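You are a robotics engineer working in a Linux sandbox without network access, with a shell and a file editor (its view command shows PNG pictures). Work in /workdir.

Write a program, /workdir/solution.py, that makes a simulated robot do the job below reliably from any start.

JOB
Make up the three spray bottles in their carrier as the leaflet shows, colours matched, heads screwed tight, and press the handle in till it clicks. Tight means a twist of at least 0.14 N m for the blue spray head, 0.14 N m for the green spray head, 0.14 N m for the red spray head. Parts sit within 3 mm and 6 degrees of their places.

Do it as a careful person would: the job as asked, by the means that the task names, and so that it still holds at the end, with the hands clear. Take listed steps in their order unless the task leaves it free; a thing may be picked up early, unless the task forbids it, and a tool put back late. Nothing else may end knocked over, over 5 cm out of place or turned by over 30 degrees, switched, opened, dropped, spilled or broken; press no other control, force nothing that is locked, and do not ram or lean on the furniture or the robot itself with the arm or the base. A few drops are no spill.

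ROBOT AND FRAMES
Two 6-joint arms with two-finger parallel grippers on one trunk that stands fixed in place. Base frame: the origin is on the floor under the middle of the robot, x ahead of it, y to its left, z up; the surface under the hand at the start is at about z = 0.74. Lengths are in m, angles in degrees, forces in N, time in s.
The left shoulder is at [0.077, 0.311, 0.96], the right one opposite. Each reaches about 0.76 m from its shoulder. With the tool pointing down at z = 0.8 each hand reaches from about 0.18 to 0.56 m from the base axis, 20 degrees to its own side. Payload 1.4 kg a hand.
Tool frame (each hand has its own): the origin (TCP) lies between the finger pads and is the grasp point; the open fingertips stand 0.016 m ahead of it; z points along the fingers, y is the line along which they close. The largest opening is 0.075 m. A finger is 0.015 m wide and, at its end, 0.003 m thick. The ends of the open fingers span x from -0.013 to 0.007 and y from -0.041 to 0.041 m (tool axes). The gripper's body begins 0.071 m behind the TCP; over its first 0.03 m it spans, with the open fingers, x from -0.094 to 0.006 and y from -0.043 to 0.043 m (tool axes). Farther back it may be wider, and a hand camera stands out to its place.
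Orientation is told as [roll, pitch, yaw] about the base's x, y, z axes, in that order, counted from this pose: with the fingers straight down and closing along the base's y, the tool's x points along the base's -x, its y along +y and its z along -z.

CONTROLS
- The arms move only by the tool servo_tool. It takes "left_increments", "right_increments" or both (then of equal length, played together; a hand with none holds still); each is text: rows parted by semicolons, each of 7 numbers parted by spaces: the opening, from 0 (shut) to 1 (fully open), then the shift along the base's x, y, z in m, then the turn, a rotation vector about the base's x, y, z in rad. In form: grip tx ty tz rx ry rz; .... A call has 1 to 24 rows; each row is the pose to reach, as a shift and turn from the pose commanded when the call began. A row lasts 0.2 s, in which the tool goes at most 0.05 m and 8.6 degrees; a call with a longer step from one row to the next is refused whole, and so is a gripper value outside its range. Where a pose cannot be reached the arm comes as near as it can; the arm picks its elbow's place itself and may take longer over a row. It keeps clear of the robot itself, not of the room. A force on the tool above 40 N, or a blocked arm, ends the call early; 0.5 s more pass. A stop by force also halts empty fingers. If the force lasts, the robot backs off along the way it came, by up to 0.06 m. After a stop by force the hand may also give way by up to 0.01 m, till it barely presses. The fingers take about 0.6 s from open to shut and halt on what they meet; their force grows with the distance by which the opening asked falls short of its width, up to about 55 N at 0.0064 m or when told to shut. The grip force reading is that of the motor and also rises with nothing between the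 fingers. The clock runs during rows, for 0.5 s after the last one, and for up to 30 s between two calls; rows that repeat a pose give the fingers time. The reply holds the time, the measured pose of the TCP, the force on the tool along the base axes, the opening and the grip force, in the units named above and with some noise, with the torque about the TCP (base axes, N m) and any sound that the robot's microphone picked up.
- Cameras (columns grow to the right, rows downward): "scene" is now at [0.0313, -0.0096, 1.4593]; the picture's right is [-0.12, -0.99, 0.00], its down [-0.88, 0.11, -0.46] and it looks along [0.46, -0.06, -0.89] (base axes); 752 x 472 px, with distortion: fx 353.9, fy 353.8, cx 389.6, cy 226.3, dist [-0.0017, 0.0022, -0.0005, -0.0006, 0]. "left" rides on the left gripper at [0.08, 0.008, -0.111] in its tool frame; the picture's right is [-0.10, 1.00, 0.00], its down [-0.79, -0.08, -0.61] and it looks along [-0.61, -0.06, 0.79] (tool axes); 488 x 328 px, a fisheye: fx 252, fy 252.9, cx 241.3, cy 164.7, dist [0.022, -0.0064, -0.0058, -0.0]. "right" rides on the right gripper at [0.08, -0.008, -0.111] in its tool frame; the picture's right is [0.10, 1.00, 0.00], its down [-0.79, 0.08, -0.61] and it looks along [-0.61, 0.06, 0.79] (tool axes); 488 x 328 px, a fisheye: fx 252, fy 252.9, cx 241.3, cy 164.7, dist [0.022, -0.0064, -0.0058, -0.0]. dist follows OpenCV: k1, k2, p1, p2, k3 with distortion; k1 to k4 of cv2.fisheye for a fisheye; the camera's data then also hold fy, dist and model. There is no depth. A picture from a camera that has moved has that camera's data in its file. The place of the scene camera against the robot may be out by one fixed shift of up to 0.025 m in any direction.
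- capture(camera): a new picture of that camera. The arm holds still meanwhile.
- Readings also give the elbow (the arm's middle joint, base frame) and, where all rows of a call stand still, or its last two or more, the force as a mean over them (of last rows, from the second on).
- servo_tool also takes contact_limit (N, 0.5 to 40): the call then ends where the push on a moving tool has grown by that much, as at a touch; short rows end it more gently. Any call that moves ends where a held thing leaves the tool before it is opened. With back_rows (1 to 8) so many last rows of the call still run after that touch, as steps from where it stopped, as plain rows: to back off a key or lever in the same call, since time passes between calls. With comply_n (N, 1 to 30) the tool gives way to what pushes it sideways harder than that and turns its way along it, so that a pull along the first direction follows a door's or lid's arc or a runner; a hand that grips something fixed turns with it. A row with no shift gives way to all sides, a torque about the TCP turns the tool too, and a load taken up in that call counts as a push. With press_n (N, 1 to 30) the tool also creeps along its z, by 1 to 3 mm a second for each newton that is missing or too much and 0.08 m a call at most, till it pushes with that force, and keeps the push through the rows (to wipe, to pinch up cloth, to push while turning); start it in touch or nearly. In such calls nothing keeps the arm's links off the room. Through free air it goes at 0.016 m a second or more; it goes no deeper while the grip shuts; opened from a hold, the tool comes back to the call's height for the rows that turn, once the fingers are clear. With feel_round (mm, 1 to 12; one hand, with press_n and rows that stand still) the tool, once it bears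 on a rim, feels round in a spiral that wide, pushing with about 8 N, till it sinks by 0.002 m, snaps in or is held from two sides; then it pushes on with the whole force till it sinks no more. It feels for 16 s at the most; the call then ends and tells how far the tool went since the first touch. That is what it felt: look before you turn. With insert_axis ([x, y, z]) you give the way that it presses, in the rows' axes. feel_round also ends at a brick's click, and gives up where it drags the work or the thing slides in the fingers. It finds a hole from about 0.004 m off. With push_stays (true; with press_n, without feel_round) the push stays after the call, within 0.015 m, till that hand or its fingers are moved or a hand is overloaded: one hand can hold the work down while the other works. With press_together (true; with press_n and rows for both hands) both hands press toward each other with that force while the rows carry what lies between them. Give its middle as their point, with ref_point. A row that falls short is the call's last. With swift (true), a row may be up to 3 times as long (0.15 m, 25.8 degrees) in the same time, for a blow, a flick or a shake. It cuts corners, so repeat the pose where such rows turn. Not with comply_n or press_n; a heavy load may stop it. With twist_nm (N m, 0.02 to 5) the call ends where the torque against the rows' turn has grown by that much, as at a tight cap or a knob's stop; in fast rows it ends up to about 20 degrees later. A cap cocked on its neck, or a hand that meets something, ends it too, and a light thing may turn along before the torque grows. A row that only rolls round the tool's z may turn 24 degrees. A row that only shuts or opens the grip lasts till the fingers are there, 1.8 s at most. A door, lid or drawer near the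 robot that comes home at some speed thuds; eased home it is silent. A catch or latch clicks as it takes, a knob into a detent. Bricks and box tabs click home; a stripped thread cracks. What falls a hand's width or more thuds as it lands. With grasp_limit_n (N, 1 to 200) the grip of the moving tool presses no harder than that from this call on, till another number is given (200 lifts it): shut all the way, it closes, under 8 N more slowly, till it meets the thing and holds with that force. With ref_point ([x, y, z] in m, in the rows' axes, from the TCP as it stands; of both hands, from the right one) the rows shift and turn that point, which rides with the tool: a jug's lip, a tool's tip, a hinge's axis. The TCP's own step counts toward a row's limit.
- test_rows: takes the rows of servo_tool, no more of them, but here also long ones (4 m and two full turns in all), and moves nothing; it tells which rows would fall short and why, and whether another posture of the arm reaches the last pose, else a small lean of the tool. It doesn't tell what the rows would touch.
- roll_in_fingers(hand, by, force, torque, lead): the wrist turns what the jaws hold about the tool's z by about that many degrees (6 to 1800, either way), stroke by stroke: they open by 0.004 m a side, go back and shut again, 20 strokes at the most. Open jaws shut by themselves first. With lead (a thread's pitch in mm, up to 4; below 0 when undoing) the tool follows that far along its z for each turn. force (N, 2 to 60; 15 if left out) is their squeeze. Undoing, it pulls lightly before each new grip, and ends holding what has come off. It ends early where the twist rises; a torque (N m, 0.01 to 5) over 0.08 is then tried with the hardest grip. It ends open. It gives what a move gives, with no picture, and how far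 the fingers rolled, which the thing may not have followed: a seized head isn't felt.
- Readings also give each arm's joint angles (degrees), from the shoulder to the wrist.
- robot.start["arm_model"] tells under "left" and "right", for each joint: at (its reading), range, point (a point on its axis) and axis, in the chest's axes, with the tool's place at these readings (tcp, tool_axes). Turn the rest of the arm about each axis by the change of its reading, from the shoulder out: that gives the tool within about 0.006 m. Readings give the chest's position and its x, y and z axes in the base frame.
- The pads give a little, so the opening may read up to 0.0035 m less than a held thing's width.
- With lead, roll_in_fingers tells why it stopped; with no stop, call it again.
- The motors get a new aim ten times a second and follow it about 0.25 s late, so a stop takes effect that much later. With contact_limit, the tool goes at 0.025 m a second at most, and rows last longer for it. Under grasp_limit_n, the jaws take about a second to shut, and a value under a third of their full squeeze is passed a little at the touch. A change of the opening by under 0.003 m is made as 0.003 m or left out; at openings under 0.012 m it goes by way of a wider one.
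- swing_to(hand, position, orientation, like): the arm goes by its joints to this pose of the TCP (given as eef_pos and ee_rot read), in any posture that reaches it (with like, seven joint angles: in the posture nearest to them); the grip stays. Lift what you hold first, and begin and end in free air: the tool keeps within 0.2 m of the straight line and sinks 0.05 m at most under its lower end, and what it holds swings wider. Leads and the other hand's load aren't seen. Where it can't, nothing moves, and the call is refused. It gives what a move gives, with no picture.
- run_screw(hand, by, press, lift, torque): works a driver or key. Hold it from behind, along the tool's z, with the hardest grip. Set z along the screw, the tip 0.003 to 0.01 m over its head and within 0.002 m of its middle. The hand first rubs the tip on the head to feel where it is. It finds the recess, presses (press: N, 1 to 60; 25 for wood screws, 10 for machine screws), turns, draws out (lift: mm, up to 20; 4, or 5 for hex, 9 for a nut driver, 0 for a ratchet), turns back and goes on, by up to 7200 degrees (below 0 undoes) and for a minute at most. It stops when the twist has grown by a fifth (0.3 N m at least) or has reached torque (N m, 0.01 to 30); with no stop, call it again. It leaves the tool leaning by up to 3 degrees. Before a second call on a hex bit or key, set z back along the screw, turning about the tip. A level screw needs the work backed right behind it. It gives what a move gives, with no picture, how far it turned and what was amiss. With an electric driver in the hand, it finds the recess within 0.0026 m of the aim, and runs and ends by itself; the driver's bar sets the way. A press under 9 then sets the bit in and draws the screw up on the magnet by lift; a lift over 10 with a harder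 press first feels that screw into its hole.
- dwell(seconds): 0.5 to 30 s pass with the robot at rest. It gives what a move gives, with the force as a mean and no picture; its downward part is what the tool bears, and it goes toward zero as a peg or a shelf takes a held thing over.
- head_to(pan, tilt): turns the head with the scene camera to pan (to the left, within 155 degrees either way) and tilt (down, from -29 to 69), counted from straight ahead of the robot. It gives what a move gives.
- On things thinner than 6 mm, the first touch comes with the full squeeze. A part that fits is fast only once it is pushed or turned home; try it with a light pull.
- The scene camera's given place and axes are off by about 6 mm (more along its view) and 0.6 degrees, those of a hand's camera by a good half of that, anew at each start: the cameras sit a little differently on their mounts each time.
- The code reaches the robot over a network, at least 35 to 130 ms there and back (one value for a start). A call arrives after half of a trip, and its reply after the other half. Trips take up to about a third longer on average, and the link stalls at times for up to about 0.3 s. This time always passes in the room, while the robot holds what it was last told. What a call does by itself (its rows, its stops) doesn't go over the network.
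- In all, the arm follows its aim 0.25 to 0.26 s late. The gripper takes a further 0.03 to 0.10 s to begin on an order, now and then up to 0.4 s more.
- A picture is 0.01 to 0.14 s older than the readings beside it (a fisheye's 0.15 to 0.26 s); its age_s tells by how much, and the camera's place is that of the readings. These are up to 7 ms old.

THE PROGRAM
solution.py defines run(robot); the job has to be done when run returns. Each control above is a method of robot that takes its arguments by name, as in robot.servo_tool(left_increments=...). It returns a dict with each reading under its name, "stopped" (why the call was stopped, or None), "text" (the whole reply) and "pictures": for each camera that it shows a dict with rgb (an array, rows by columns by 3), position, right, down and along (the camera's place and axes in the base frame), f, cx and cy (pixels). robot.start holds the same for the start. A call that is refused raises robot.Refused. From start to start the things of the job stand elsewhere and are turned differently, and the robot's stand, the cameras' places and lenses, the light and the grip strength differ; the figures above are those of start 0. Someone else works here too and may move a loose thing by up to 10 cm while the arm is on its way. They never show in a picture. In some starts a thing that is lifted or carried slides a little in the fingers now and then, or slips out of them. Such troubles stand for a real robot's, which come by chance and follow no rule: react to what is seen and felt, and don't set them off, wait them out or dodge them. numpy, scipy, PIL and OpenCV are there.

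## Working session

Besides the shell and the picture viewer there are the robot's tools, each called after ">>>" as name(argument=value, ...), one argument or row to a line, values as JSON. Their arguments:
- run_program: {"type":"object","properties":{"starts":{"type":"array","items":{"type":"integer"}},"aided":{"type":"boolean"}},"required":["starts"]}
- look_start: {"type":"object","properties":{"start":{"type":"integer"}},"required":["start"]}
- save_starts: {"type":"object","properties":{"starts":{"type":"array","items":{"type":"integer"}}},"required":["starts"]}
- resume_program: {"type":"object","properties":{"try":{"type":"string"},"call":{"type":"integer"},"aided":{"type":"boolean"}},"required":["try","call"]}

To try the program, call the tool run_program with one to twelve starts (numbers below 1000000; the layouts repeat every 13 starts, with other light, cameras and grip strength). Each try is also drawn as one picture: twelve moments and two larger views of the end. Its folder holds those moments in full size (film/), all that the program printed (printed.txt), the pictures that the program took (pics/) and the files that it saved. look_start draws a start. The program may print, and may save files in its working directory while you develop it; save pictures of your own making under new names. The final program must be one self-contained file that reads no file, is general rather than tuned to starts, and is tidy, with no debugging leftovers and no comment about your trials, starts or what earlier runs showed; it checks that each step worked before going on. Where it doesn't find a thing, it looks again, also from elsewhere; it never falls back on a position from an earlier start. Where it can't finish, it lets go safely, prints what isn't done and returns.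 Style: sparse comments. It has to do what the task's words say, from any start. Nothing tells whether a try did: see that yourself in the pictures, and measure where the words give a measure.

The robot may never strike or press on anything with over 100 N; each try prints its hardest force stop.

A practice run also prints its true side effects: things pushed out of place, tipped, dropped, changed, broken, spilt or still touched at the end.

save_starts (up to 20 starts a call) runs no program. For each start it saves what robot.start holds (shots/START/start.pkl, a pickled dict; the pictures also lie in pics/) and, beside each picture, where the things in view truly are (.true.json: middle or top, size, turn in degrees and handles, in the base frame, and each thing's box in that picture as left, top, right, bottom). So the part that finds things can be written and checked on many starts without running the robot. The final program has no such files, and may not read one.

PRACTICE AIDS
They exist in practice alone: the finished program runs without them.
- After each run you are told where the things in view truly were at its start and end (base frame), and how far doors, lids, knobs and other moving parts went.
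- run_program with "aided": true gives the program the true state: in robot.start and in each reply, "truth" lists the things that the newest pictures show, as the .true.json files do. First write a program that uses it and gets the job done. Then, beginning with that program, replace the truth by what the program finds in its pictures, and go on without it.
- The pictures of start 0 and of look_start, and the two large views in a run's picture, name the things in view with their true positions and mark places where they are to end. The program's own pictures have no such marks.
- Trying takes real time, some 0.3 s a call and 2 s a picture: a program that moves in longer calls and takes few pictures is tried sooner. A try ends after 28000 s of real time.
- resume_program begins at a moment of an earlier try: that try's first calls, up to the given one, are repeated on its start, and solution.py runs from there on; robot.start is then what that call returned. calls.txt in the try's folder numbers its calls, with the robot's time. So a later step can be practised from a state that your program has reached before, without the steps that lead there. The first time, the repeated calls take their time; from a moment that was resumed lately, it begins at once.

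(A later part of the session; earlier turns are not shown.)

```bash
cd /workdir/dev; cat src/40_*.py src/50_*.py
```

```text
# ---------------------------------------------------------------- vision

LIGHT, YELLOW = 3, 4
CHANNELS = np.array([[1, -.5, -.5], [-.5, 1, -.5], [-.5, -.5, 1], [.3, .4, .3], [.7, .3, -1]], np.float32)
HAND_VIEW_NOISE, OTHER_VIEW_NOISE, SCENE_VIEW_NOISE = spread(.5, .12), spread(1.8, .25), spread(2.5, .3)


def contrast(inside, outside):
    """The channel that tells two shades apart, and its sign (0 if it may go either way)."""
    if inside in COLOURS or outside in COLOURS:
        return (inside, 1) if inside in COLOURS else (outside, -1)
    if min(inside, outside) <= GREY:
        return LIGHT, -1 if inside < outside else 1
    if BEIGE in (inside, outside):
        return YELLOW, 1 if inside == BEIGE else -1
    return LIGHT, 0


CONTRAST = np.array([[contrast(a, b) for b in range(8)] for a in range(8)])


class View:
    """A picture, the pose of its camera, and what of the robot stands in it."""

    def __init__(self, picture, pose, noise, balls):
        self.picture, self.pose, self.noise = picture, pose, noise
        self.rgb = np.ascontiguousarray(picture['rgb'])
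        self.height, self.width = self.rgb.shape[:2]
        self.focal = np.array([picture['f'], picture.get('fy', picture['f'])])
        self.middle = np.array([picture['cx'], picture['cy']])
        self.fisheye = picture.get('model') == 'fisheye'
        self.dist = np.array(picture.get('dist', np.zeros(5)), float)
        self.level = max(40.0, np.percentile(self.rgb[::8, ::8, 1], 80))
        self.soft = self.soft_masks()
        self.robot = np.full((self.height, self.width), 9, np.float32)
        local = apply(inv(pose), balls[:, :3])
        depth = norm(local)
        pixels = self.project(local)
        for i in np.argsort(-depth):
            if local[i, 2] > balls[i, 3] * .8 and depth[i] > .045 and abs(pixels[i]).max() < 3000:
                radius = self.focal[0] * (balls[i, 3] + .002) / (depth[i] if self.fisheye else local[i, 2])
                cv2.circle(self.robot, tuple(map(int, pixels[i].round())), int(radius * 1.1 + 1), float(depth[i]), -1)

    def soft_masks(self):
        """Per channel, a picture in which a clear step of that channel is one of 100."""
        image = cv2.GaussianBlur(self.rgb.astype(np.float32), (0, 0), .6)
        bright = image[::6, ::6].reshape(-1, 3)
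        bright = bright[(bright.min(1) > .6 * bright.max(1)) & (bright[:, 1] > .6 * self.level)]
        if len(bright) > 50:
            image *= (np.median(bright / bright[:, 1:2], 0) / [1.04, 1, .93]) ** -.7
        r, g, b = cv2.split(image + .06 * self.level)
        masks = [np.clip(((r - g - abs(g - b)) / r - .17) / .17, 0, 1), np.clip(((g - np.maximum(r, b)) / g - .08) / .13, 0, 1),
                 np.clip(((b - np.maximum(r, g)) / b - .11) / .15, 0, 1), np.log((r + g + b) / 3 / self.level) / .35,
                 np.clip((r - b) / r, -.05, .32) / .1]
        return (np.stack(masks) * 100).astype(np.int16)

    def project(self, local):
        k = self.dist
        if self.fisheye:
            radius = np.hypot(local[:, 0], local[:, 1]) + 1e-12
            angle = np.arctan2(radius, local[:, 2])
            s = np.minimum(angle, 1.3) ** 2
            flat = local[:, :2] * (angle * (1 + s * (k[0] + s * (k[1] + s * (k[2] + s * k[3])))) / radius)[:, None]
        else:
            flat = local[:, :2] / np.maximum(local[:, 2:], 1e-3)
            s = np.minimum((flat * flat).sum(1), 3)[:, None]
            flat = flat * (1 + s * (k[0] + s * (k[1] + s * k[4])) + 2 * (flat @ k[[3, 2]])[:, None]) + s * k[[3, 2]]
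        return flat * self.focal + self.middle

    def pixels(self, points):
        return self.project(apply(inv(self.pose), points))

    def ray(self, pixel):
        flat = (pixel - self.middle) / self.focal
        for _ in range(4):
            angle = norm(flat) + 1e-12
            local = np.r_[flat * math.sin(angle) / angle, math.cos(angle)] if self.fisheye else np.r_[flat, 1]
            flat = flat + (pixel - self.project(local[None])[0]) / self.focal
        return self.pose[:3, :3] @ unit(local)

    def shows(self, pixels, depth, border=3):
        inside = ((pixels > border) & (pixels < [self.width - border - 1, self.height - border - 1])).all(1)
        u, v = np.where(inside[:, None], pixels, 0).round().astype(int).T
        return inside & (self.robot[v, u] > depth + .004)


def first_hits(eye, rays, scene):
    """Where each ray first meets one of the (shape, pose) pairs, and the shade there."""
    reach, shade = np.full(len(rays), np.inf), np.full(len(rays), UNKNOWN)
    ways = unit(rays)
    for shape, pose in scene:
        to_centre = pose[:3, :3] @ shape.centre + pose[:3, 3] - eye
        near = np.flatnonzero(to_centre @ to_centre - np.maximum(ways @ to_centre, 0) ** 2 < shape.radius ** 2)
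        if len(near):
            hit, tone = shape.cast((eye - pose[:3, 3]) @ pose[:3, :3], rays[near] @ pose[:3, :3])
            shade[near] = np.where(hit < reach[near], tone, shade[near])
            reach[near] = np.minimum(hit, reach[near])
    return reach, shade


class Outline:
    """Samples along the edges that a posed shape should show in a view."""

    def __init__(self, view, shape, pose, others, camera=None):
        camera = view.pose if camera is None else camera
        eye = camera[:3, 3]
        sight = shape.points - (eye - pose[:3, 3]) @ pose[:3, :3]
        on = np.flatnonzero((shape.face_a * sight).sum(1) * (shape.face_b * sight).sum(1) < 0)
        out = np.cross(shape.along[on], unit(sight[on]))
        length = norm(out)
        out = unit(out) * np.sign((out * (shape.face_a[on] + shape.face_b[on])).sum(1))[:, None] @ pose[:3, :3].T
        points, shade = apply(pose, shape.points[on]), shape.edge_shades[on]
        depth = norm(points - eye)
        rays = points + out * .0008 - eye
        reach, behind = first_hits(eye, rays, [(shape, pose)])
        own = np.flatnonzero(((reach - 1) * depth > -.002) & (behind != shade))
        points, out, shade, depth, length = points[own], out[own], shade[own], depth[own], length[own]
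        other_reach, other = first_hits(eye, rays[own], others)
        behind = np.where(other_reach < reach[own], other, behind[own])
        to_camera = inv(camera)
        pixels = view.project(apply(to_camera, points))
        step = (view.project(apply(to_camera, points + out * MM)) - pixels) / MM
        scale = norm(step) + 1e-9
        weight = np.minimum(length * scale / 2, 1.5) * np.where(shade == WHITE, .5, 1)
        seen = view.shows(pixels, depth) & ((other_reach - 1) * depth > np.where(other <= BLUE, -.002, -.008)) & (behind != shade)
        self.total = weight.sum() + 1e-9
        self.points, self.out, self.pixels, self.scale = points[seen], out[seen], pixels[seen], scale[seen]
        self.normal, self.weight = step[seen] / self.scale[:, None], weight[seen]
        self.channel, self.sign = CONTRAST[shade[seen], behind[seen]].T
        self.view, self.share = view, self.weight.sum() / self.total
        self.trust = self.share / (.25 + .75 * self.share)

    def match(self, radius=0.0):
        """How well the edges stand in the picture (0 to 1) at the best pixel shift within radius (m)."""
        if len(self.weight) < 6:
            return 0.0, np.zeros(2)
        view, scale = self.view, np.median(self.scale)
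        pitch = max(1.0, radius * scale / 11)
        span = np.arange(-int(radius * scale / pitch), int(radius * scale / pitch) + 1) * pitch
        shifts = np.stack(np.meshgrid(span, span), -1).reshape(-1, 2).round()
        shifts = shifts[norm(shifts) <= radius * scale + 1]
        some = slice(None, None, 1 + len(self.weight) // 90 if radius else 1)
        gap = self.normal[some] * max(1.5, .0015 * scale, pitch * .8)
        offsets = (shifts @ [1, view.width]).astype(int)[:, None] + self.channel[some] * view.width * view.height
        inner, outer = (view.soft.take(((self.pixels[some] + side * gap).round() @ [1, view.width]).astype(int) + offsets,
                                       mode='clip') for side in (-1, 1))
        step = np.where(self.sign[some] == 0, 2 * abs(inner - outer), self.sign[some] * (inner - outer))
        scores = np.clip(step / 100, -.5, 1) @ self.weight[some] / self.weight[some].sum()
        best = np.argmax(scores - .02 * norm(shifts) / (radius * scale + 1))
        return scores[best] * self.trust, shifts[best]

    def search(self, window, offset):
        """Distance (px) along each normal to the edge in the picture, and how clear that edge is (0 to 1)."""
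        span = np.arange(-window - 1, window + 1.01, .5)
        where = ((self.pixels + offset)[:, None] + self.normal[:, None] * span[:, None]).astype(np.float32)
        colours = cv2.remap(self.view.rgb, where, None, cv2.INTER_LINEAR, borderMode=cv2.BORDER_REPLICATE)
        profile = (colours @ CHANNELS[self.channel][:, :, None])[..., 0]
        drop = profile[:, :-2] - profile[:, 2:]
        drop = np.where(self.sign[:, None] == 0, abs(drop), drop * self.sign[:, None]) / self.view.level
        rows = np.arange(len(drop))
        peak = 1 + (drop[:, 1:-1] * (1 - .5 * (span[2:-2] / window) ** 2)).argmax(1)
        height = drop[rows, peak]
        around = np.clip(peak[:, None] + np.arange(-3, 4), 0, drop.shape[1] - 1)
        mass = np.maximum(drop[rows[:, None], around] - .5 * height[:, None], 0) + 1e-9
        distance = (span[1:-1][around] * mass).sum(1) / mass.sum(1)
        return distance + self.normal @ offset, np.clip((height - .012) / .06, 0, 1)


class Guess:
    """A pose with its uncertainty, stated in the axes of an anchor frame."""

    def __init__(self, thing, pose, sigma, anchor=None):
        self.thing, self.start, self.sigma = thing, pose, sigma
        self.anchor = shift(*pose[:3, 3]) if anchor is None else anchor
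        self.pose, self.covariance, self.score, self.support = pose, np.diag(sigma ** 2), 0.0, 0.0


def lever(outline, frame):
    out = outline.out @ frame[:3, :3]
    return np.c_[out, np.cross(apply(inv(frame), outline.points), out)] * outline.scale[:, None]


def fit(guesses, views, things, radius=0.0, windows=(5, 4, 3, 2.5, 2, 2), wanted=None):
    """Moves the guesses till their outlines lie on the edges in the views; radius (m) is for a first coarse shift."""
    fixed = [(t.shape, t.pose) for t in things if t.pose is not None and all(t is not g.thing for g in guesses)]
    sigma = np.concatenate([g.sigma for g in guesses] + [np.r_[view.noise, .25] for view in views])
    state = np.zeros(len(sigma))
    pairs = [(i, j) for i, j in product(range(len(guesses)), range(len(views)))
             if wanted is None or wanted(guesses[i].thing, views[j])]

    def outlines():
        for i, j in pairs:
            first = 6 * len(guesses) + 7 * j
            camera = views[j].pose @ pose_of(state[first:first + 6])
            others = fixed + [(g.thing.shape, g.pose) for g in guesses if g is not guesses[i]]
            outline = Outline(views[j], guesses[i].thing.shape, guesses[i].pose, others, camera)
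            if len(outline.weight) > 5:
                yield guesses[i], outline, camera, np.r_[6 * i:6 * i + 6, first:first + 7]

    normal = np.diag(sigma ** -2.0)
    for count, window in enumerate(windows):
        blocks = []
        for guess, outline, camera, index in outlines():
            offset = outline.match(radius)[1] if radius and not count else np.zeros(2)
            distance, clear = outline.search(window, offset)
            frame = guess.pose @ inv(guess.start) @ guess.anchor
            jacobian = np.c_[lever(outline, frame), -lever(outline, camera), np.ones(len(clear))]
            blocks.append((index, jacobian, distance - state[index[-1]], clear * outline.weight, offset.any()))
        step = np.zeros(len(sigma))
        for rounds, tolerance in enumerate((window, window / 2.5, window / 4)):
            normal, gradient = np.diag(sigma ** -2.0), -state / sigma ** 2
            for index, jacobian, distance, weight, shifted in blocks:
                miss = (distance - jacobian @ step[index]) * (rounds > 0 or not shifted)
                weighted = jacobian.T * (weight / (1 + (miss / tolerance) ** 2) ** 2 / (.35 * window) ** 2)
                normal[np.ix_(index, index)] += weighted @ jacobian
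                gradient[index] += weighted @ distance
            step = np.linalg.solve(normal, gradient)
        state += step
        for i, guess in enumerate(guesses):
            guess.pose = guess.anchor @ pose_of(state[6 * i:6 * i + 6]) @ inv(guess.anchor) @ guess.start
    covariance = np.linalg.inv(normal)
    for i, guess in enumerate(guesses):
        guess.covariance, guess.score, guess.support = covariance[6 * i:6 * i + 6, 6 * i:6 * i + 6], 0.0, 0.0
    for guess, outline, _, _ in outlines():
        weight = outline.weight.sum()
        guess.score += (outline.match()[0] - guess.score) * weight / (guess.support + weight)
        guess.support += weight
    return guesses


def blobs(view, colour):
    """Middle and radius (px) of each patch of a colour."""
    mask = cv2.morphologyEx((view.soft[colour] > 50).astype(np.uint8), cv2.MORPH_CLOSE, np.ones((3, 3), np.uint8))
    _, _, stats, middles = cv2.connectedComponentsWithStats(mask)
    return [(middle, max(stat[2:4]) / 2, stat[4]) for stat, middle in zip(stats[1:], middles[1:]) if stat[4] >= 10]


def on_level(view, pixel, height):
    ray, eye = view.ray(pixel), view.pose[:3, 3]
    return eye + ray * (height - eye[2]) / min(ray[2], -.02)


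YAWS = np.arange(0, 360, 15)
# For each kind: resting poses over the board, the middle of its coloured part, and the leeway in them.
RESTS = {
    'ring': ([np.eye(4)], (0, 0, .0055), spread((20, 20, 3), (9, 9, 1))),
    'bottle': ([np.eye(4), *(shift(z=.022) @ rz(YAWS) @ ry(90))], (0, 0, .048), spread((20, 20, 4), (1.5, 1.5, 10))),
    'head': ([*(shift(z=.008) @ rz(YAWS)), *(shift(z=.019) @ rz(YAWS) @ rx(97)), *(shift(z=.019) @ rz(YAWS) @ rx(-97))],
             (0, 0, .036), spread((20, 20, 5), (8, 8, 12)))}


def detect(thing, view, things, allowed, keep=3):
    """Guesses, best first, of where a loose coloured part rests in a view."""
    rests, middle, sigma = RESTS[thing.kind]
    others = [(t.shape, t.pose) for t in things if t.pose is not None and t is not thing]
    eye, found = view.pose[:3, 3], []
    for pixel, size, area in blobs(view, thing.colour):
        place = on_level(view, pixel, BOARD_TOP + .02)
        metres = norm(place - eye) / view.focal[0]
        if not allowed(place) or not 6e-5 < area * metres ** 2 < .02:
            continue
        radius = .012 + abs(size * metres - (.02 if thing.kind == 'ring' else .036))
        for rest in rests:
            spot = apply(rest, np.array(middle))[0]
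            pose = shift(*(on_level(view, pixel, BOARD_TOP + spot[2]) - spot)) @ rest
            score, offset = Outline(view, thing.shape, pose, others).match(radius)
            place = on_level(view, pixel + offset, BOARD_TOP + spot[2])
            if score > .15 and allowed(place):
                found.append((score, shift(*(place - spot)) @ rest, shift(*place)))
    found.sort(key=lambda item: -item[0])
    guesses = [fit([Guess(thing, pose, sigma, anchor)], [view], things)[0] for _, pose, anchor in found[:keep]]
    return sorted(guesses, key=lambda guess: -guess.score)


def detect_carrier(carrier, view, things):
    """The carrier, found by its three coloured rims."""
    eye, top = view.pose[:3, 3], BOARD_TOP + .04
    rims = []
    for colour in COLOURS:
        places = [(on_level(view, pixel, top), size) for pixel, size, _ in blobs(view, colour)]
        rims.append([place[:2] for place, size in places if .016 < size * norm(place - eye) / view.focal[0] < .07])
    model = np.array([complex(*WELLS[colour][:2, 3]) for colour in COLOURS])
    found = []
    for a, b in ((0, 1), (1, 2), (2, 0)):
        for first, second in product(rims[a], rims[b]):
            turned = complex(*(second - first)) / (model[b] - model[a])
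            if abs(abs(turned) - 1) < .3:
                middle = complex(*(first + second)) / 2 - turned * (model[a] + model[b]) / 2
                scaled = eye + (np.array([middle.real, middle.imag, top]) - eye) / abs(turned) ** .5
                pose = shift(*scaled) @ rz(np.angle(turned, deg=True)) @ shift(z=-.04)
                found.append((Outline(view, CARRIER, pose, []).match(.012)[0], pose))
    found.sort(key=lambda item: -item[0])
    guesses = [fit([Guess(carrier, pose, spread(30, (5, 5, 10)), pose)], [view], things, .012, (9, 7, 5, 4, 3, 2, 2))[0]
               for _, pose in found[:2]]
    return max(guesses, key=lambda guess: guess.score, default=None)


def detect_bench(view, carrier):
    """The bench's frame, found by the outlines of its board and stands."""
    bench, found = Thing('bench', 'fixture', BENCH), []
    for yaw in range(-60, 61, 3):
        pose = shift(*carrier.pose[:2, 3], BOARD_TOP) @ rz(yaw) @ shift(.11)
        score, offset = Outline(view, BENCH, pose, [(CARRIER, carrier.pose)]).match(.11)
        middle = pose[:3, 3]
        found.append((score, shift(*(on_level(view, view.pixels(middle[None])[0] + offset, BOARD_TOP) - middle)) @ pose))
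    found.sort(key=lambda item: -item[0])
    guesses = [fit([Guess(bench, pose, spread((30, 30, 2), (.3, .3, 5)))], [view], [carrier], 0, (12, 10, 8, 6, 4, 3, 2))[0]
               for _, pose in found[:5]]
    return max(guesses, key=lambda guess: guess.score)


def calibrate(sightings, carrier_pose):
    """Fits the arms' errors and the carrier's pose to (arm, readings, camera pose, guess) sightings of the carrier."""
    arms = list({arm: None for arm, *_ in sightings})
    data = [(arm, readings + arm.sag(readings), inv(camera) @ guess.pose, np.linalg.cholesky(np.linalg.inv(guess.covariance)).T)
            for arm, readings, camera, guess in sightings]

    def adopt(x):
        for i, arm in enumerate(arms):
            arm.errors = x[3 + 15 * i:18 + 15 * i] * Arm.ERRORS
        return carrier_pose @ shift(*x[:2] * .02) @ rz(x[2] * 2)

    def misses(x):
        pose = adopt(x)
        return np.array([root @ twist_of(inv(arm.tool(q + arm.errors[:6]) @ arm.mount @ seen) @ pose)
                         for arm, q, seen, root in data])

    x = np.zeros(3 + 15 * len(arms))
    for tolerance in (300, 60, 20, 8, 5, 5):
        miss = misses(x)
        weight = (1 / np.hypot(1, norm(miss) / tolerance)).repeat(6)
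        jacobian = np.array([(misses(x + step) - miss).ravel() * 1e3 * weight for step in np.eye(len(x)) * 1e-3])
        x -= np.linalg.solve(jacobian @ jacobian.T + np.eye(len(x)), jacobian @ (miss.ravel() * weight) + x)
    return norm(misses(x)), adopt(x)


# ---------------------------------------------------------------- clearance and routes

def clearance(balls, things, cap=.03):
    """The least gap between each set of balls and the things, up to cap."""
    flat = balls.reshape(-1, 4)
    x, y, z, radius = np.ascontiguousarray(flat.T)
    gap, reach = np.full(len(flat), cap), radius + cap
    for thing in things:
        corners = apply(thing.pose, thing.shape.corners)
        low, high = corners.min(0), corners.max(0)
        near = np.flatnonzero((z - reach < high[2]) & (y + reach > low[1]) & (y - reach < high[1])
                              & (x + reach > low[0]) & (x - reach < high[0]))
        for part in np.split(near, range(8000, len(near), 8000)) if len(near) else ():
            distance = thing.shape.distance(apply(inv(thing.pose), flat[part, :3]))
            gap[part] = np.minimum(gap[part], distance - radius[part])
    return gap.reshape(balls.shape[:-1]).min(-1)


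def separation(balls, others):
    """The least gap between each set of balls and one other set."""
    flat = balls.reshape((-1,) + balls.shape[-2:])
    gaps = [(cdist(one[:, :3], others[:, :3]) - one[:, 3:] - others[:, 3]).min() for one in flat]
    return np.array(gaps).reshape(balls.shape[:-2])


def skin_balls(thing):
    return np.c_[thing.shape.skin, np.full(len(thing.shape.skin), MM)]


def travel(a, b):
    return norm((a - b) * [1.3, 1, 1, .7, .7, .5])


def find_route(arm, goal, gap_at, margin):
    """Joint waypoints from where the arm is to goal; gap_at rates joint values."""
    ends = np.array([arm.q, goal])
    end_tools, end_gaps = arm.tool(ends), gap_at(ends)

    def free(path):
        tools = arm.tool(path)[:, None]
        away = norm(tools[..., :3, 3] - end_tools[:, :3, 3]) + .05 * norm(tools[..., :3, 0] - end_tools[:, :3, 0])
        return gap_at(path) >= np.minimum(margin, (np.minimum(end_gaps - .0015, end_gaps * .7) + .15 * away).min(1))

    def passable(a, b):
        return free(np.linspace(a, b, 3 + int(travel(a, b) / 1.3))[1:-1]).all()

    if passable(*ends):
        return ends
    rng = np.random.default_rng(0)
    tools = arm.tool(np.linspace(*ends, 5))
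    lifted = [arm.solve(shift(z=up) @ tools @ shift(z=-back)) for up, back in product((0, .04, .09, .15), (0, .04, .1))]
    scattered = ends[0] + rng.random((200, 1)) * (goal - ends[0]) + rng.normal(size=(200, 6)) * [15, 20, 20, 25, 20, 25]
    nodes = np.vstack(lifted[1:] + [np.linspace(*ends, 3) * [1, 0, 0, 0, 1, 1] + PARK * [0, 1, 1, 1, 0, 0], scattered])
    nodes = nodes[arm.freedom(nodes) > 1]
    nodes = np.vstack([ends, nodes[free(nodes)][:90]])
    lengths = travel(nodes[:, None], nodes) + 5
    lengths[0, 1] = lengths[1, 0] = np.inf
    checked = set()
    for _ in range(400):
        previous = dijkstra(lengths, indices=1, return_predecessors=True)[1]
        if previous[0] < 0:
            break
        chain = [0]
        while chain[-1] != 1:
            chain.append(previous[chain[-1]])
        for a, b in zip(chain, chain[1:]):
            if (a, b) not in checked and not passable(nodes[a], nodes[b]):
                lengths[a, b] = lengths[b, a] = np.inf
                break
            checked.add((a, b))
        else:
            return nodes[chain]
    return None


def rate(arm, tools, opening, things):
    """Cost of tool paths (path, waypoint, 4, 4); infinite where out of reach or in collision."""
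    good, q = np.arange(len(tools)), np.zeros(tools.shape[:2] + (6,))
    freedom, gap = np.full(len(tools), 99.0), np.full(len(tools), .02)
    for step in range(tools.shape[1]):
        q[good, step] = arm.solve(tools[good, step])
        freedom[good] = np.minimum(freedom[good], arm.freedom(q[good, step]))
        good = good[freedom[good] > 2.5]
    good = good[(abs(np.diff(q[good], axis=1)) < 60).all((1, 2))]
    opening = np.broadcast_to(opening, len(tools))
    floors, others = ([t for t in things if (t.name in FLOORS) == floor] for floor in (True, False))
    for step in range(tools.shape[1]):
        for part in np.split(good, range(500, len(good), 500)) if len(good) else ():
            balls = arm.balls(q[part, step], opening[part])
            gap[part] = np.min([gap[part], clearance(balls, others, .02), 4 * clearance(balls, floors, .005)], 0)
        good = good[gap[good] > .001]
    cost = np.full(len(tools), np.inf)
    cost[good] = 4 * np.exp(-gap[good] / .004) + 1.5 * np.exp(-freedom[good] / 8)
    return cost


def viewpoints(arm, target, distances):
    """Joint values from which the hand's camera looks at a point, past the fingertips."""
    yaw, tilt, roll, distance = grid(range(-80, 81, 20), range(-15, 91, 15), range(-90, 91, 45), distances)
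    aim = arm.mount[:3, 3] + distance[:, None] * [-math.sin(22 * DEG), 0, math.cos(22 * DEG)]
    q = arm.solve(shift(*target) @ rz(bearing(target - arm.base) + yaw) @ ry(-tilt) @ DOWN @ rz(roll) @ shift(*-aim.T))
    return q[arm.freedom(q) > 6]


def in_sight(point, eyes, scene, balls):
    rays = eyes - point
    offsets = balls[:, :3] - point
    along = np.clip(unit(rays) @ offsets.T, 0, norm(rays)[:, None])
    past_robot = (norm(offsets) ** 2 - along ** 2 > balls[:, 3] ** 2).all(1)
    return past_robot & (first_hits(point, rays, scene)[0] > 1)


def told(ray):
    """The information that a view along a ray gives on a position."""
    way = unit(ray)
    return (np.eye(3) - way[..., None] * way[..., None, :]) / (norm(ray) ** 2)[..., None, None]


def telling_views(arm, q, carrier_pose, count):
    """Of these joint values, those whose views of the carrier say most about the arm's errors, in a short tour."""
    def seen(errors):
        camera = shift(*errors[6:9]) @ arm.tool(q + errors[:6]) @ arm.mount @ pose_of(errors[9:])
        return inv(camera) @ carrier_pose

    plain = seen(np.zeros(15))
    size = np.maximum(norm(plain[:, :3, 3]) / .25, 1)[:, None, None]
    jacobian = np.stack([twist_of(inv(plain) @ seen(step)) for step in np.diag(Arm.ERRORS) * .01], -1) * 100
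    jacobian /= spread(.8, .25)[:, None] * size
    information, chosen = np.eye(15), []
    for _ in range(count):
        totals = information + np.swapaxes(jacobian, 1, 2) @ jacobian
        doubt = np.einsum('nij,ij->n', np.linalg.inv(totals), 1e-3 * np.diag([0] * 9 + [8e3] * 3 + [0] * 3)
                          + np.einsum('nki,nkj->ij', jacobian, jacobian) / len(q) / 20)
        doubt[chosen] = np.inf
        chosen.append(np.argmin(doubt))
        information = totals[chosen[-1]]
    tour = [arm.q]
    while chosen:
        tour.append(q[chosen.pop(np.argmin(travel(q[chosen], tour[-1])))])
    return tour[1:]
```

```bash
cd /workdir/dev; cat src/55_*.py src/60_*.py
```

```text
# ---------------------------------------------------------------- grasps, hand-overs and regrasps

APPROACH = shift(z=[0, -.015, -.03, -.05])
SPINS = rz(np.arange(0, 360, 10))
LIFTS = {'bottle': .05, 'ring': .04, 'tube': .06, 'head': .04, 'handle': .045}
HAND_OVER_COST, PUT_DOWN_COST = 3.0, 3.5
# The poses in which a part may be put down on the way.
STATIONS = {'bottle': SPINS, 'ring': np.r_[SPINS, SPINS @ OTHER_FACE],
            'head': np.concatenate([shift(z=z) @ SPINS[::3] @ rx(roll) for z, roll in ((0, 0), (.017, 98), (.017, -98))])}


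def pinch(x, z, tilt, depth):
    """The tool across y at a point of a part (mm), which lies depth mm ahead of the TCP."""
    return shift(x * MM, 0, z * MM) @ ry(-tilt) @ DOWN @ shift(z=-depth * MM)


def rim_pinch(floor, tilt):
    """A pinch on a low round rim, with the fingertips' lowest corner at floor."""
    return pinch(0, floor + 7 * abs(math.cos(tilt * DEG)) + 7 * abs(math.sin(tilt * DEG)), tilt, 9)


# Each grasp: the tool's pose on the part, the width, the gap for each finger, a cost, and whether it will do for fitting.
def bottle_grasps():
    for tilt in range(-130, 131, 10):
        yield pinch(0, 121, tilt, 4), 25, 8, abs(tilt) / 150, True
    for z, tilt in product((40, 74), (*range(45, 136, 15), *range(-135, -44, 15))):
        yield pinch(0, z, tilt, 0), 52, 8, .8 + abs(abs(tilt) - 90) / 150, True


def ring_grasps():
    for face in (np.eye(4), OTHER_FACE):
        for tilt in range(-80, 81, 10):
            yield face @ rim_pinch(2.5, tilt), 39, 6, abs(tilt) / 100, True
        for side, roll, tilt in product((-1, 1), (-10, 0, 10), range(-40, 41, 10)):
            wall = shift(0, side * .0165, .005) @ rx(roll) @ shift(z=-.005)
            yield face @ wall @ rim_pinch(3 + abs(roll) / 8, tilt), 7, 5.5, .5 + abs(roll) / 20, False


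def tube_grasps():
    for tilt in range(-80, 81, 10):
        yield rim_pinch(126.5, tilt), 12, 9, abs(tilt) / 150, True
    for z, tilt in product((65, 100), (*range(45, 136, 15), *range(-135, -44, 15))):
        yield pinch(0, z, tilt, 12), 6, 9, .5 + abs(abs(tilt) - 90) / 150, False


def head_grasps():
    for flip, tilt in product((0, 180), range(-120, 121, 10)):
        yield shift(-.005) @ rz(flip) @ pinch(0, 53, tilt, 4), 24, 8, abs(tilt) / 200, True
    for spin, tilt in product(SPINS, range(-135, 136, 15)):
        yield spin @ rim_pinch(3, tilt), 33, 5.5, .3, True
    for roll, tilt in product((-90, 90), range(-180, 180, 10)):
        yield shift(.045, 0, .055) @ rx(roll) @ pinch(0, 0, tilt, 9), 17, 6, 2, False
        yield shift(z=.0328) @ rx(roll) @ pinch(0, 0, tilt, 7), 66, 4.5, 2.5, False


def handle_grasps():
    for flip, x, roll, tilt in product((0, 180), (0, -22, 22), range(-90, 91, 15), range(-90, 91, 15)):
        cost = (abs(roll) + abs(tilt)) / 200 + abs(x) / 20
        yield rz(flip) @ shift(z=.21) @ rx(roll) @ pinch(x, 0, tilt, 3), 21, 8, cost, True
    for spin, z, tilt in product(SPINS[::2], (120, 155, 183), (60, 75, 90, 105, -70, -90, -110)):
        yield spin @ pinch(0, z, tilt, 7), 14, 8, .6, True


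class Grasps:
    """The ways to hold a kind of part."""

    def __init__(self, shape, options, round_part):
        poses, width, gap, cost, firm = map(np.array, zip(*options))
        width, opening = width * MM, (width + 2 * gap) * MM
        part = [Thing('part', 'part', shape, pose=np.eye(4))]
        free = clearance(moved(poses[:, None] @ APPROACH, hand_balls(opening)[:, None]), part).min(1)
        good = np.flatnonzero((free > .002) & (clearance(moved(poses, hand_balls(width)), part) > -.002))
        self.spins = SPINS if round_part else SPINS[:1]
        self.poses = (self.spins @ poses[good, None]).reshape(-1, 4, 4)
        self.width, self.opening, self.cost, self.firm = (
            values[good].repeat(len(self.spins)) for values in (width, opening, cost + np.exp(-free / .002) * 2, firm))


GRASPS = {'bottle': Grasps(bottle_shape(RED), bottle_grasps(), True), 'ring': Grasps(ring_shape(RED), ring_grasps(), True),
          'tube': Grasps(TUBE, tube_grasps(), True), 'head': Grasps(head_shape(RED), head_grasps(), False),
          'handle': Grasps(HANDLE, handle_grasps(), False)}
NO_WAY = (np.inf, None)


def cheapest(cost, count):
    order = np.argsort(cost)[:count]
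    return order[np.isfinite(cost[order])]


def best_of(*options):
    return min(options, key=lambda option: option[0])


class Plan:
    """Chooses hands and grasps that take a part along one of its entry paths (path, waypoint, 4, 4)."""

    def __init__(self, cell, thing, entries, tolls):
        self.cell, self.thing, self.entries, self.tolls = cell, thing, entries, tolls
        self.grasps, self.obstacles = GRASPS[thing.kind], cell.resting(thing)
        self.placing, self.onward_costs = {}, {}
        spins = len(self.grasps.spins)
        for arm in cell.arms:
            costs = [(self.path_costs(arm, self.grasps.poses[i], i, entries) + tolls).min(initial=np.inf)
                     if self.grasps.firm[i] else np.inf for i in range(0, len(self.grasps.poses), spins)]
            self.placing[arm] = np.repeat(costs, spins)

    def path_costs(self, arm, grip, index, paths):
        tools = paths[:, ::-1] @ grip
        return rate(arm, np.concatenate([tools, tools[:, :1] @ APPROACH[2]], 1), self.grasps.opening[index], self.obstacles)

    def pick_costs(self, arm, pose, indices=slice(None)):
        tools = (pose @ self.grasps.poses[indices])[:, None]
        tools = np.concatenate([shift(z=LIFTS[self.thing.kind]) @ tools, tools @ APPROACH], 1)
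        return rate(arm, tools, self.grasps.opening[indices], self.obstacles) + self.grasps.cost[indices]

    def pick(self):
        """The cheapest (cost, arm, grasp) to start with."""
        grasps = self.grasps
        costs = {arm: self.pick_costs(arm, self.thing.pose) + self.cell.grudges(self.thing, arm) for arm in self.cell.arms}
        best = best_of(*(((cost + self.placing[arm]).min(), arm, (cost + self.placing[arm]).argmin()) for arm, cost in costs.items()))
        for _, (arm, cost) in product(range(4), costs.items()):
            index = cost.argmin()
            if cost[index] < np.inf:
                onward = self.onward(arm, grasps.poses[index], index, best[0] - cost[index])
                best = best_of(best, (cost[index] + onward[0], arm, index))
                alike = norm(grasps.poses[:, :3, 2] - grasps.poses[index, :3, 2]) < .45
                cost[alike & (grasps.width == grasps.width[index])] = np.inf
        return best

    def onward(self, arm, grip, index, limit=np.inf):
        """The cheapest (cost, action, details) for a part in a hand; dearer ways than limit are not sought."""
        best = NO_WAY
        if self.grasps.firm[index] and len(self.entries):
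            cost = self.path_costs(arm, grip, index, self.entries) + self.tolls
            best = (cost.min(), 'insert', self.entries[cost.argmin()])
        if min(limit, best[0]) > HAND_OVER_COST + 1:
            best = best_of(best, self.hand_over(arm, grip, self.grasps.width[index]))
        if min(limit, best[0]) > PUT_DOWN_COST + 2 and self.thing.kind in STATIONS:
            best = best_of(best, self.put_down(arm, grip, index))
        return best

    def put_down(self, arm, grip, index):
        places = apply(self.cell.bench, grid(np.arange(-.21, .03, .03), np.arange(-.33, .34, .03), [0]).T)
        room = clearance(np.c_[places + [0, 0, .01], np.zeros(len(places))][:, None],
                         [t for t in self.obstacles if t.name not in FLOORS], .11)
        cost = (.11 - room) * 10 + abs(norm((places - arm.base)[:, :2]) - .38) * 3
        cost[room < self.thing.shape.radius + .025] = np.inf
        best = NO_WAY
        for place in cheapest(cost, 9)[::4]:
            rests = shift(*places[place]) @ STATIONS[self.thing.kind]
            paths = shift(z=[.04, 0]) @ rests[:, None]
            costs = self.path_costs(arm, grip, index, paths) + cost[place] + PUT_DOWN_COST
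            for i in cheapest(costs, 1 if len(self.grasps.spins) > 1 else 12):
                if costs[i] + 1 < best[0]:
                    if (arm, place, i) not in self.onward_costs:
                        self.onward_costs[arm, place, i] = self.direct_cost(rests[i])
                    best = best_of(best, (costs[i] + self.onward_costs[arm, place, i], 'put down', paths[i]))
        return best

    def direct_cost(self, pose):
        able = {arm: np.flatnonzero(np.isfinite(cost)) for arm, cost in self.placing.items()}
        return min((self.pick_costs(arm, pose, some) + self.placing[arm][some]).min(initial=np.inf) for arm, some in able.items())

    def hands_apart(self, grip, width, indices):
        """Cost of taking the part by these grasps from a hand that holds it by grip."""
        grasps = self.grasps
        taking = moved(grasps.poses[indices, None] @ APPROACH[[0, 2]], hand_balls(grasps.opening[indices])[:, None])
        gap = separation(taking, moved(grip, hand_balls(width))).min(1)
        free = np.flatnonzero(gap > .003)
        leaving = moved(grip @ APPROACH[[0, 2]], hand_balls(width + .012)).reshape(-1, 4)
        holding = moved(grasps.poses[indices[free]], hand_balls(grasps.width[indices[free]]))
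        gap[free] = np.minimum(gap[free], separation(holding, leaving))
        return np.where(gap > .003, 3 * np.exp(-np.maximum(gap, 0) / .005), np.inf)

    def hand_over(self, giver, grip, width):
        taker, grasps = self.cell.other(giver), self.grasps
        value = self.placing[taker] + grasps.cost + self.cell.grudges(self.thing, taker)
        indices = cheapest(value, 700)
        cost = value[indices] + self.hands_apart(grip, width, indices)
        indices, cost = indices[cheapest(cost, 150)], cost[cheapest(cost, 150)]
        meetings, ease = self.meetings(giver)
        meeting, lot = np.zeros((len(indices), 3), int), np.zeros((len(indices), 3))
        for i, index in enumerate(indices):
            freedom = taker.freedom(taker.solve(meetings @ (inv(grip) @ grasps.poses[index])))
            total = np.where(freedom > 6, ease + 1.5 * np.exp(-np.maximum(freedom, 0) / 12), np.inf)
            meeting[i] = np.argsort(total)[[0, 3, 12]]
            lot[i] = cost[i] + total[meeting[i]] + HAND_OVER_COST
        best = NO_WAY
        for flat in cheapest(lot.ravel(), 60):
            if lot.flat[flat] < best[0]:
                index, tool = indices[flat // 3], meetings[meeting.flat[flat]]
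                best = best_of(best, (lot.flat[flat] + self.meeting_cost(giver, tool, grip, width, index), 'hand over', tool, index))
        return best

    def meetings(self, giver):
        """Tool poses over the board, between the arms, in which the giver may offer a part."""
        places = grid((.3, .36, .42, .48), (-.07, 0, .07), (.9, .96, 1.02)).T
        room = clearance(np.c_[places, np.zeros(len(places))][:, None], self.obstacles, .12)
        short = np.maximum(-.22 - apply(inv(self.cell.bench), places)[:, 0], 0)
        cost = (.12 - room) * 30 + short * 20 + places @ [4, 0, 4] + abs(places[:, 1]) * 3
        chosen = np.argsort(cost)[[0, 1, 3, 6]]
        which, yaw, tilt, roll = grid(chosen, range(-60, 61, 15), range(0, 106, 15), range(-105, 106, 15))
        place = places[which.astype(int)]
        tools = shift(*place.T) @ rz(bearing(place - giver.base) + yaw) @ ry(-tilt) @ DOWN @ rz(roll)
        freedom = giver.freedom(giver.solve(tools))
        good = freedom > 8
        return tools[good], 1.5 * np.exp(-freedom[good] / 12) + cost[which.astype(int)][good] - cost.min()

    def meeting_cost(self, giver, tool, grip, width, index):
        taker, opening = self.cell.other(giver), self.grasps.opening[index]
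        leaving, taking = tool @ APPROACH, tool @ inv(grip) @ self.grasps.poses[index] @ APPROACH
        cost = rate(giver, leaving[None], width + .012, self.obstacles)[0] + rate(taker, taking[None], opening, self.obstacles)[0]
        if cost < np.inf:
            one, two = giver.balls(giver.solve(tool), width), taker.balls(taker.solve(taking[0]), opening)
            gap = min(separation(one[len(HAND):], two), separation(two[len(HAND):], one),
                      clearance(moved(tool @ inv(grip), skin_balls(self.thing)), self.obstacles))
            cost += 0 if gap > .028 else np.inf
        return cost


# ---------------------------------------------------------------- moving and looking

PARK = np.array([-50, -20, 108, 68, 90, -20.])
HEAD_AIM = (0, 56)


def row_sizes(poses):
    """Each step between tool poses as a share of the longest step that a row may take."""
    turned = ((poses[1:, :3, :3] * poses[:-1, :3, :3]).sum((1, 2)) - 1) / 2
    return np.maximum(norm(np.diff(poses[:, :3, 3], axis=0)) / .05, np.arccos(np.clip(turned, -1, 1)) / (8.6 * DEG))


class Cell:
    """The robot and what it knows of the things round it."""

    def __init__(self, robot):
        self.robot = robot
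        self.arms = [Arm(side, robot.start) for side in ('left', 'right')]
        self.things = [Thing('trunk', 'fixture', TRUNK, pose=np.eye(4))]
        self.scene_error = np.eye(4)
        self.heard = ''

    def other(self, arm):
        return self.arms[arm is self.arms[0]]

    def known(self, *skipped):
        return [t for t in self.things if t.pose is not None and t not in skipped]

    def holder(self, thing):
        return next((arm for arm in self.arms if arm.held is thing), None)

    def note(self, guess):
        guess.thing.move(guess.pose)
        arm = self.holder(guess.thing)
        if arm:
            arm.hold = inv(arm.pose) @ guess.pose

    def resting(self, *skipped):
        return self.known(*skipped, *(arm.held for arm in self.arms))

    def call(self, name, **options):
        try:
            reply = getattr(self.robot, name)(**options)
        except self.robot.Refused as refusal:
            raise Trouble(f'{name} was refused: {refusal}')
        self.heard += str(reply.get('heard', ''))
        for arm in self.arms if 't' in reply else ():
            arm.update(reply)
            if arm.held:
                arm.held.pose = arm.pose @ arm.hold
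        return reply

    def send(self, arm, aims, **options):
        """Plays joint aims (as readings), one a row. Returns why the arm stopped short, if it did."""
        aims = [arm.solve(arm.command, arm.base), *aims]
        if not np.isfinite(aims).all():
            raise Trouble(f'the {arm.side} hand cannot reach that far')
        sizes = row_sizes(arm.links(np.array(aims), arm.base)[5])
        aims = np.vstack([np.linspace(a, b, 2 + int(size * 1.03))[1:] for a, b, size in zip(aims, aims[1:], sizes)])
        poses = arm.links(aims, arm.base)[5]
        while len(poses):
            count = 24 if len(poses) <= 24 and row_sizes(poses).sum() < 19 else min(18, len(poses) - 6)
            part, poses = poses[:count], poses[count:]
            turns = Rotation.from_matrix(part[:, :3, :3] @ arm.command[:3, :3].T).as_rotvec()
            rows = np.c_[np.full(len(part), min(1, arm.jaws / FULL_OPENING)), part[:, :3, 3] - arm.command[:3, 3], turns]
            text = '; '.join(' '.join(f'{value:.5f}' for value in row) for row in rows)
            reply = self.call('servo_tool', **{arm.side + '_increments': text}, **options)
            arm.command = part[-1]
            stop = reply['stopped'] or next((key for key in reply if 'out of reach' in key), None)
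            if stop:
                arm.command = read_pose(reply, arm.side)
                return stop
        return None

    def follow(self, arm, path, pace=1.0, rest=2, push=None, **options):
        """Runs along a path of joint values, leading each joint by its friction and by the give under a push.

        push is a downward force (N) and the point of the tool that bears it."""
        path = np.vstack([np.linspace(a, b, 2 + int(travel(a, b) / 2))[:-1] for a, b in zip(path, path[1:])] + [path[-1]])
        effort = np.maximum(row_sizes(arm.tool(path)) / .87, abs(np.diff(path, axis=0)).max(1) / 12)
        effort = np.r_[0, np.cumsum(effort + 1e-9)] / pace
        speeds = np.ones(1)
        while speeds.sum() < effort[-1]:
            rank = np.arange(len(speeds) + 1)
            speeds = np.minimum(1, np.minimum(.5 * (rank + 1), .3 * (len(rank) - rank)))
        marks = np.cumsum(speeds) / speeds.sum() * effort[-1]
        steps = np.array([np.interp(marks, effort, column) for column in path.T]).T
        aims, last = [], path[0]
        for q in steps:
            moving = abs(q - last) > .04
            way = np.where(moving, np.sign(q - last), arm.way)
            arm.lag, arm.way, last = arm.lag + LEAD * (way - arm.way), way, np.where(moving, q, last)
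            give = arm.levers(q, push[1])[:, 2] * push[0] * (1 / STIFFNESS + SAG) if push else 0
            aims.append(arm.readings_for(q) + arm.lag - give)
        stop = self.send(arm, aims + aims[-1:] * rest, **options)
        if stop:
            arm.lag, arm.way = np.zeros(6), np.zeros(6)
            return stop
        for q in path:
            arm.play = np.where(abs(q - path[-1]) > .5, np.sign(q - path[-1]) * PLAY, arm.play)
        if rest and not push:
            arm.lag = np.clip(aims[-1] - arm.readings - arm.play, -1.2, 1.2)
        return None

    def gap_at(self, arm, q, opening, cap=.03):
        other = self.other(arm)
        balls, others = arm.balls(q, opening), other.balls(other.q, other.opening)
        if arm.held:
            balls = np.concatenate([balls, moved(arm.tool(q) @ arm.hold, skin_balls(arm.held))], -2)
        gap = clearance(balls, self.known(arm.held), cap)
        near = (cdist(balls[:, ::5, :3].reshape(-1, 3), others[::4, :3]).reshape(len(q), -1) < .16).any(1)
        gap[near] = np.minimum(gap[near], separation(padded(balls[near]), padded(others)))
        return np.min([gap, *((travel(q, bad) - 4) * MM for bad in arm.refused[-3:])], 0)

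    def route(self, arm, goal, width, margins=(.018, .007)):
        for margin in margins:
            path = find_route(arm, goal, lambda q: self.gap_at(arm, q, width, margin + .002), margin)
            if path is not None:
                return path
        return None

    def run_route(self, arm, path, opening, rest):
        if not arm.held:
            arm.jaws = opening
        arm.lag = LEAD * arm.way
        stop = self.follow(arm, path, .8 if arm.held else 1, rest)
        if stop:
            arm.refused.append(arm.q)
            raise Trouble(f'the {arm.side} arm stopped on its way: {stop}')

    def go(self, arm, goal, opening=FULL_OPENING, rest=4, **options):
        """Moves through free air to these joint values."""
        path = self.route(arm, goal, arm.opening if arm.held else max(opening, arm.opening), **options)
        if path is None:
            raise Trouble(f'the {arm.side} arm has no free way')
        self.run_route(arm, path, opening, rest)

    def slide(self, arm, goal, pace=.3, **options):
        """Moves the tool in a straight line. Returns why it stopped short, if it did."""
        start = arm.pose
        change = twist_of(inv(start) @ goal)
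        count = 2 + int(norm(change[:3]) / .01 + norm(change[3:]) / .06)
        path = arm.solve(np.array([start @ pose_of(change * part) for part in np.linspace(0, 1, count)]))
        if (arm.freedom(path[1:]) < min(-1.5, arm.freedom(path[0]))).any() or abs(np.diff(path, axis=0)).max() > 30:
            raise Trouble(f'the {arm.side} hand cannot reach that far')
        return self.follow(arm, path, pace, **options)

    def settle(self, arm, goal, point=None, tolerance=.0005):
        """Brings the tool to a pose, and with care a point (base frame) that is to ride with it."""
        point = goal[:3, 3] if point is None else point
        local = apply(inv(goal), point)
        for attempt in range(5):
            miss = point - apply(arm.pose, local)[0]
            turned = norm(twist_of(inv(arm.pose) @ goal)[3:]) / DEG
            if norm(miss * [1, 1, .4]) < tolerance and turned < .9:
                break
            stop = self.slide(arm, goal if turned > .7 else shift(*miss) @ arm.pose)
            if stop:
                raise Trouble(f'the {arm.side} hand met something: {stop}')

    def set_jaws(self, arm, opening, force=None):
        arm.jaws = opening
        options = {} if force is None else {'grasp_limit_n': force}
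        self.send(arm, [arm.solve(arm.command, arm.base)] * (4 if force else 2), **options)

    def park(self, *arms):
        for arm in arms:
            if travel(arm.q, PARK) > 8:
                self.go(arm, PARK, arm.jaws, rest=0)

    def snap(self, arm=None):
        """A view from a hand's camera, or from the scene camera."""
        name = arm.side if arm else 'scene'
        picture = self.call('capture', camera=name)['pictures'][name]
        balls = np.vstack([each.balls(each.q, each.opening) for each in self.arms])
        if arm:
            return View(picture, arm.pose @ arm.mount, HAND_VIEW_NOISE, balls)
        return View(picture, self.scene_error @ picture_pose(picture), SCENE_VIEW_NOISE, balls)

    def look(self, arm, points, seen=(), skipped=(), avoid=()):
        """The view of these points that adds most to the views seen; the arm keeps clear of the balls to avoid."""
        middle, other = points.mean(0), self.other(arm)
        q = viewpoints(arm, middle, (.17, .22, .29, .38, .5))
        eyes = (arm.tool(q) @ arm.mount)[:, :3, 3]
        scene, balls = [(t.shape, t.pose) for t in self.known(*skipped)], other.balls(other.q, other.opening)
        share = np.mean([in_sight(point, eyes, scene, balls) for point in points], 0)
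        known = 3 * np.eye(3) + sum(told(view.pose[:3, 3] - middle) for view in seen)
        cost = travel(q, arm.q) / 300 - np.log(np.linalg.det(known + told(eyes - middle) * share[:, None, None] ** 2))
        cost[share < .25] = np.inf
        width, failures = arm.opening if arm.held else FULL_OPENING, 0
        for some in np.array_split(cheapest(cost, 400), 20):
            some = some[self.gap_at(arm, q[some], width) > .022] if len(some) else some
            for goal in q[some]:
                if all(separation(arm.balls(goal, width), keep) > .025 for keep in avoid) and failures < 4:
                    path = self.route(arm, goal, width)
                    failures += path is None
                    if path is not None:
                        self.run_route(arm, path, FULL_OPENING, 4)
                        return self.snap(arm)
        return None
```

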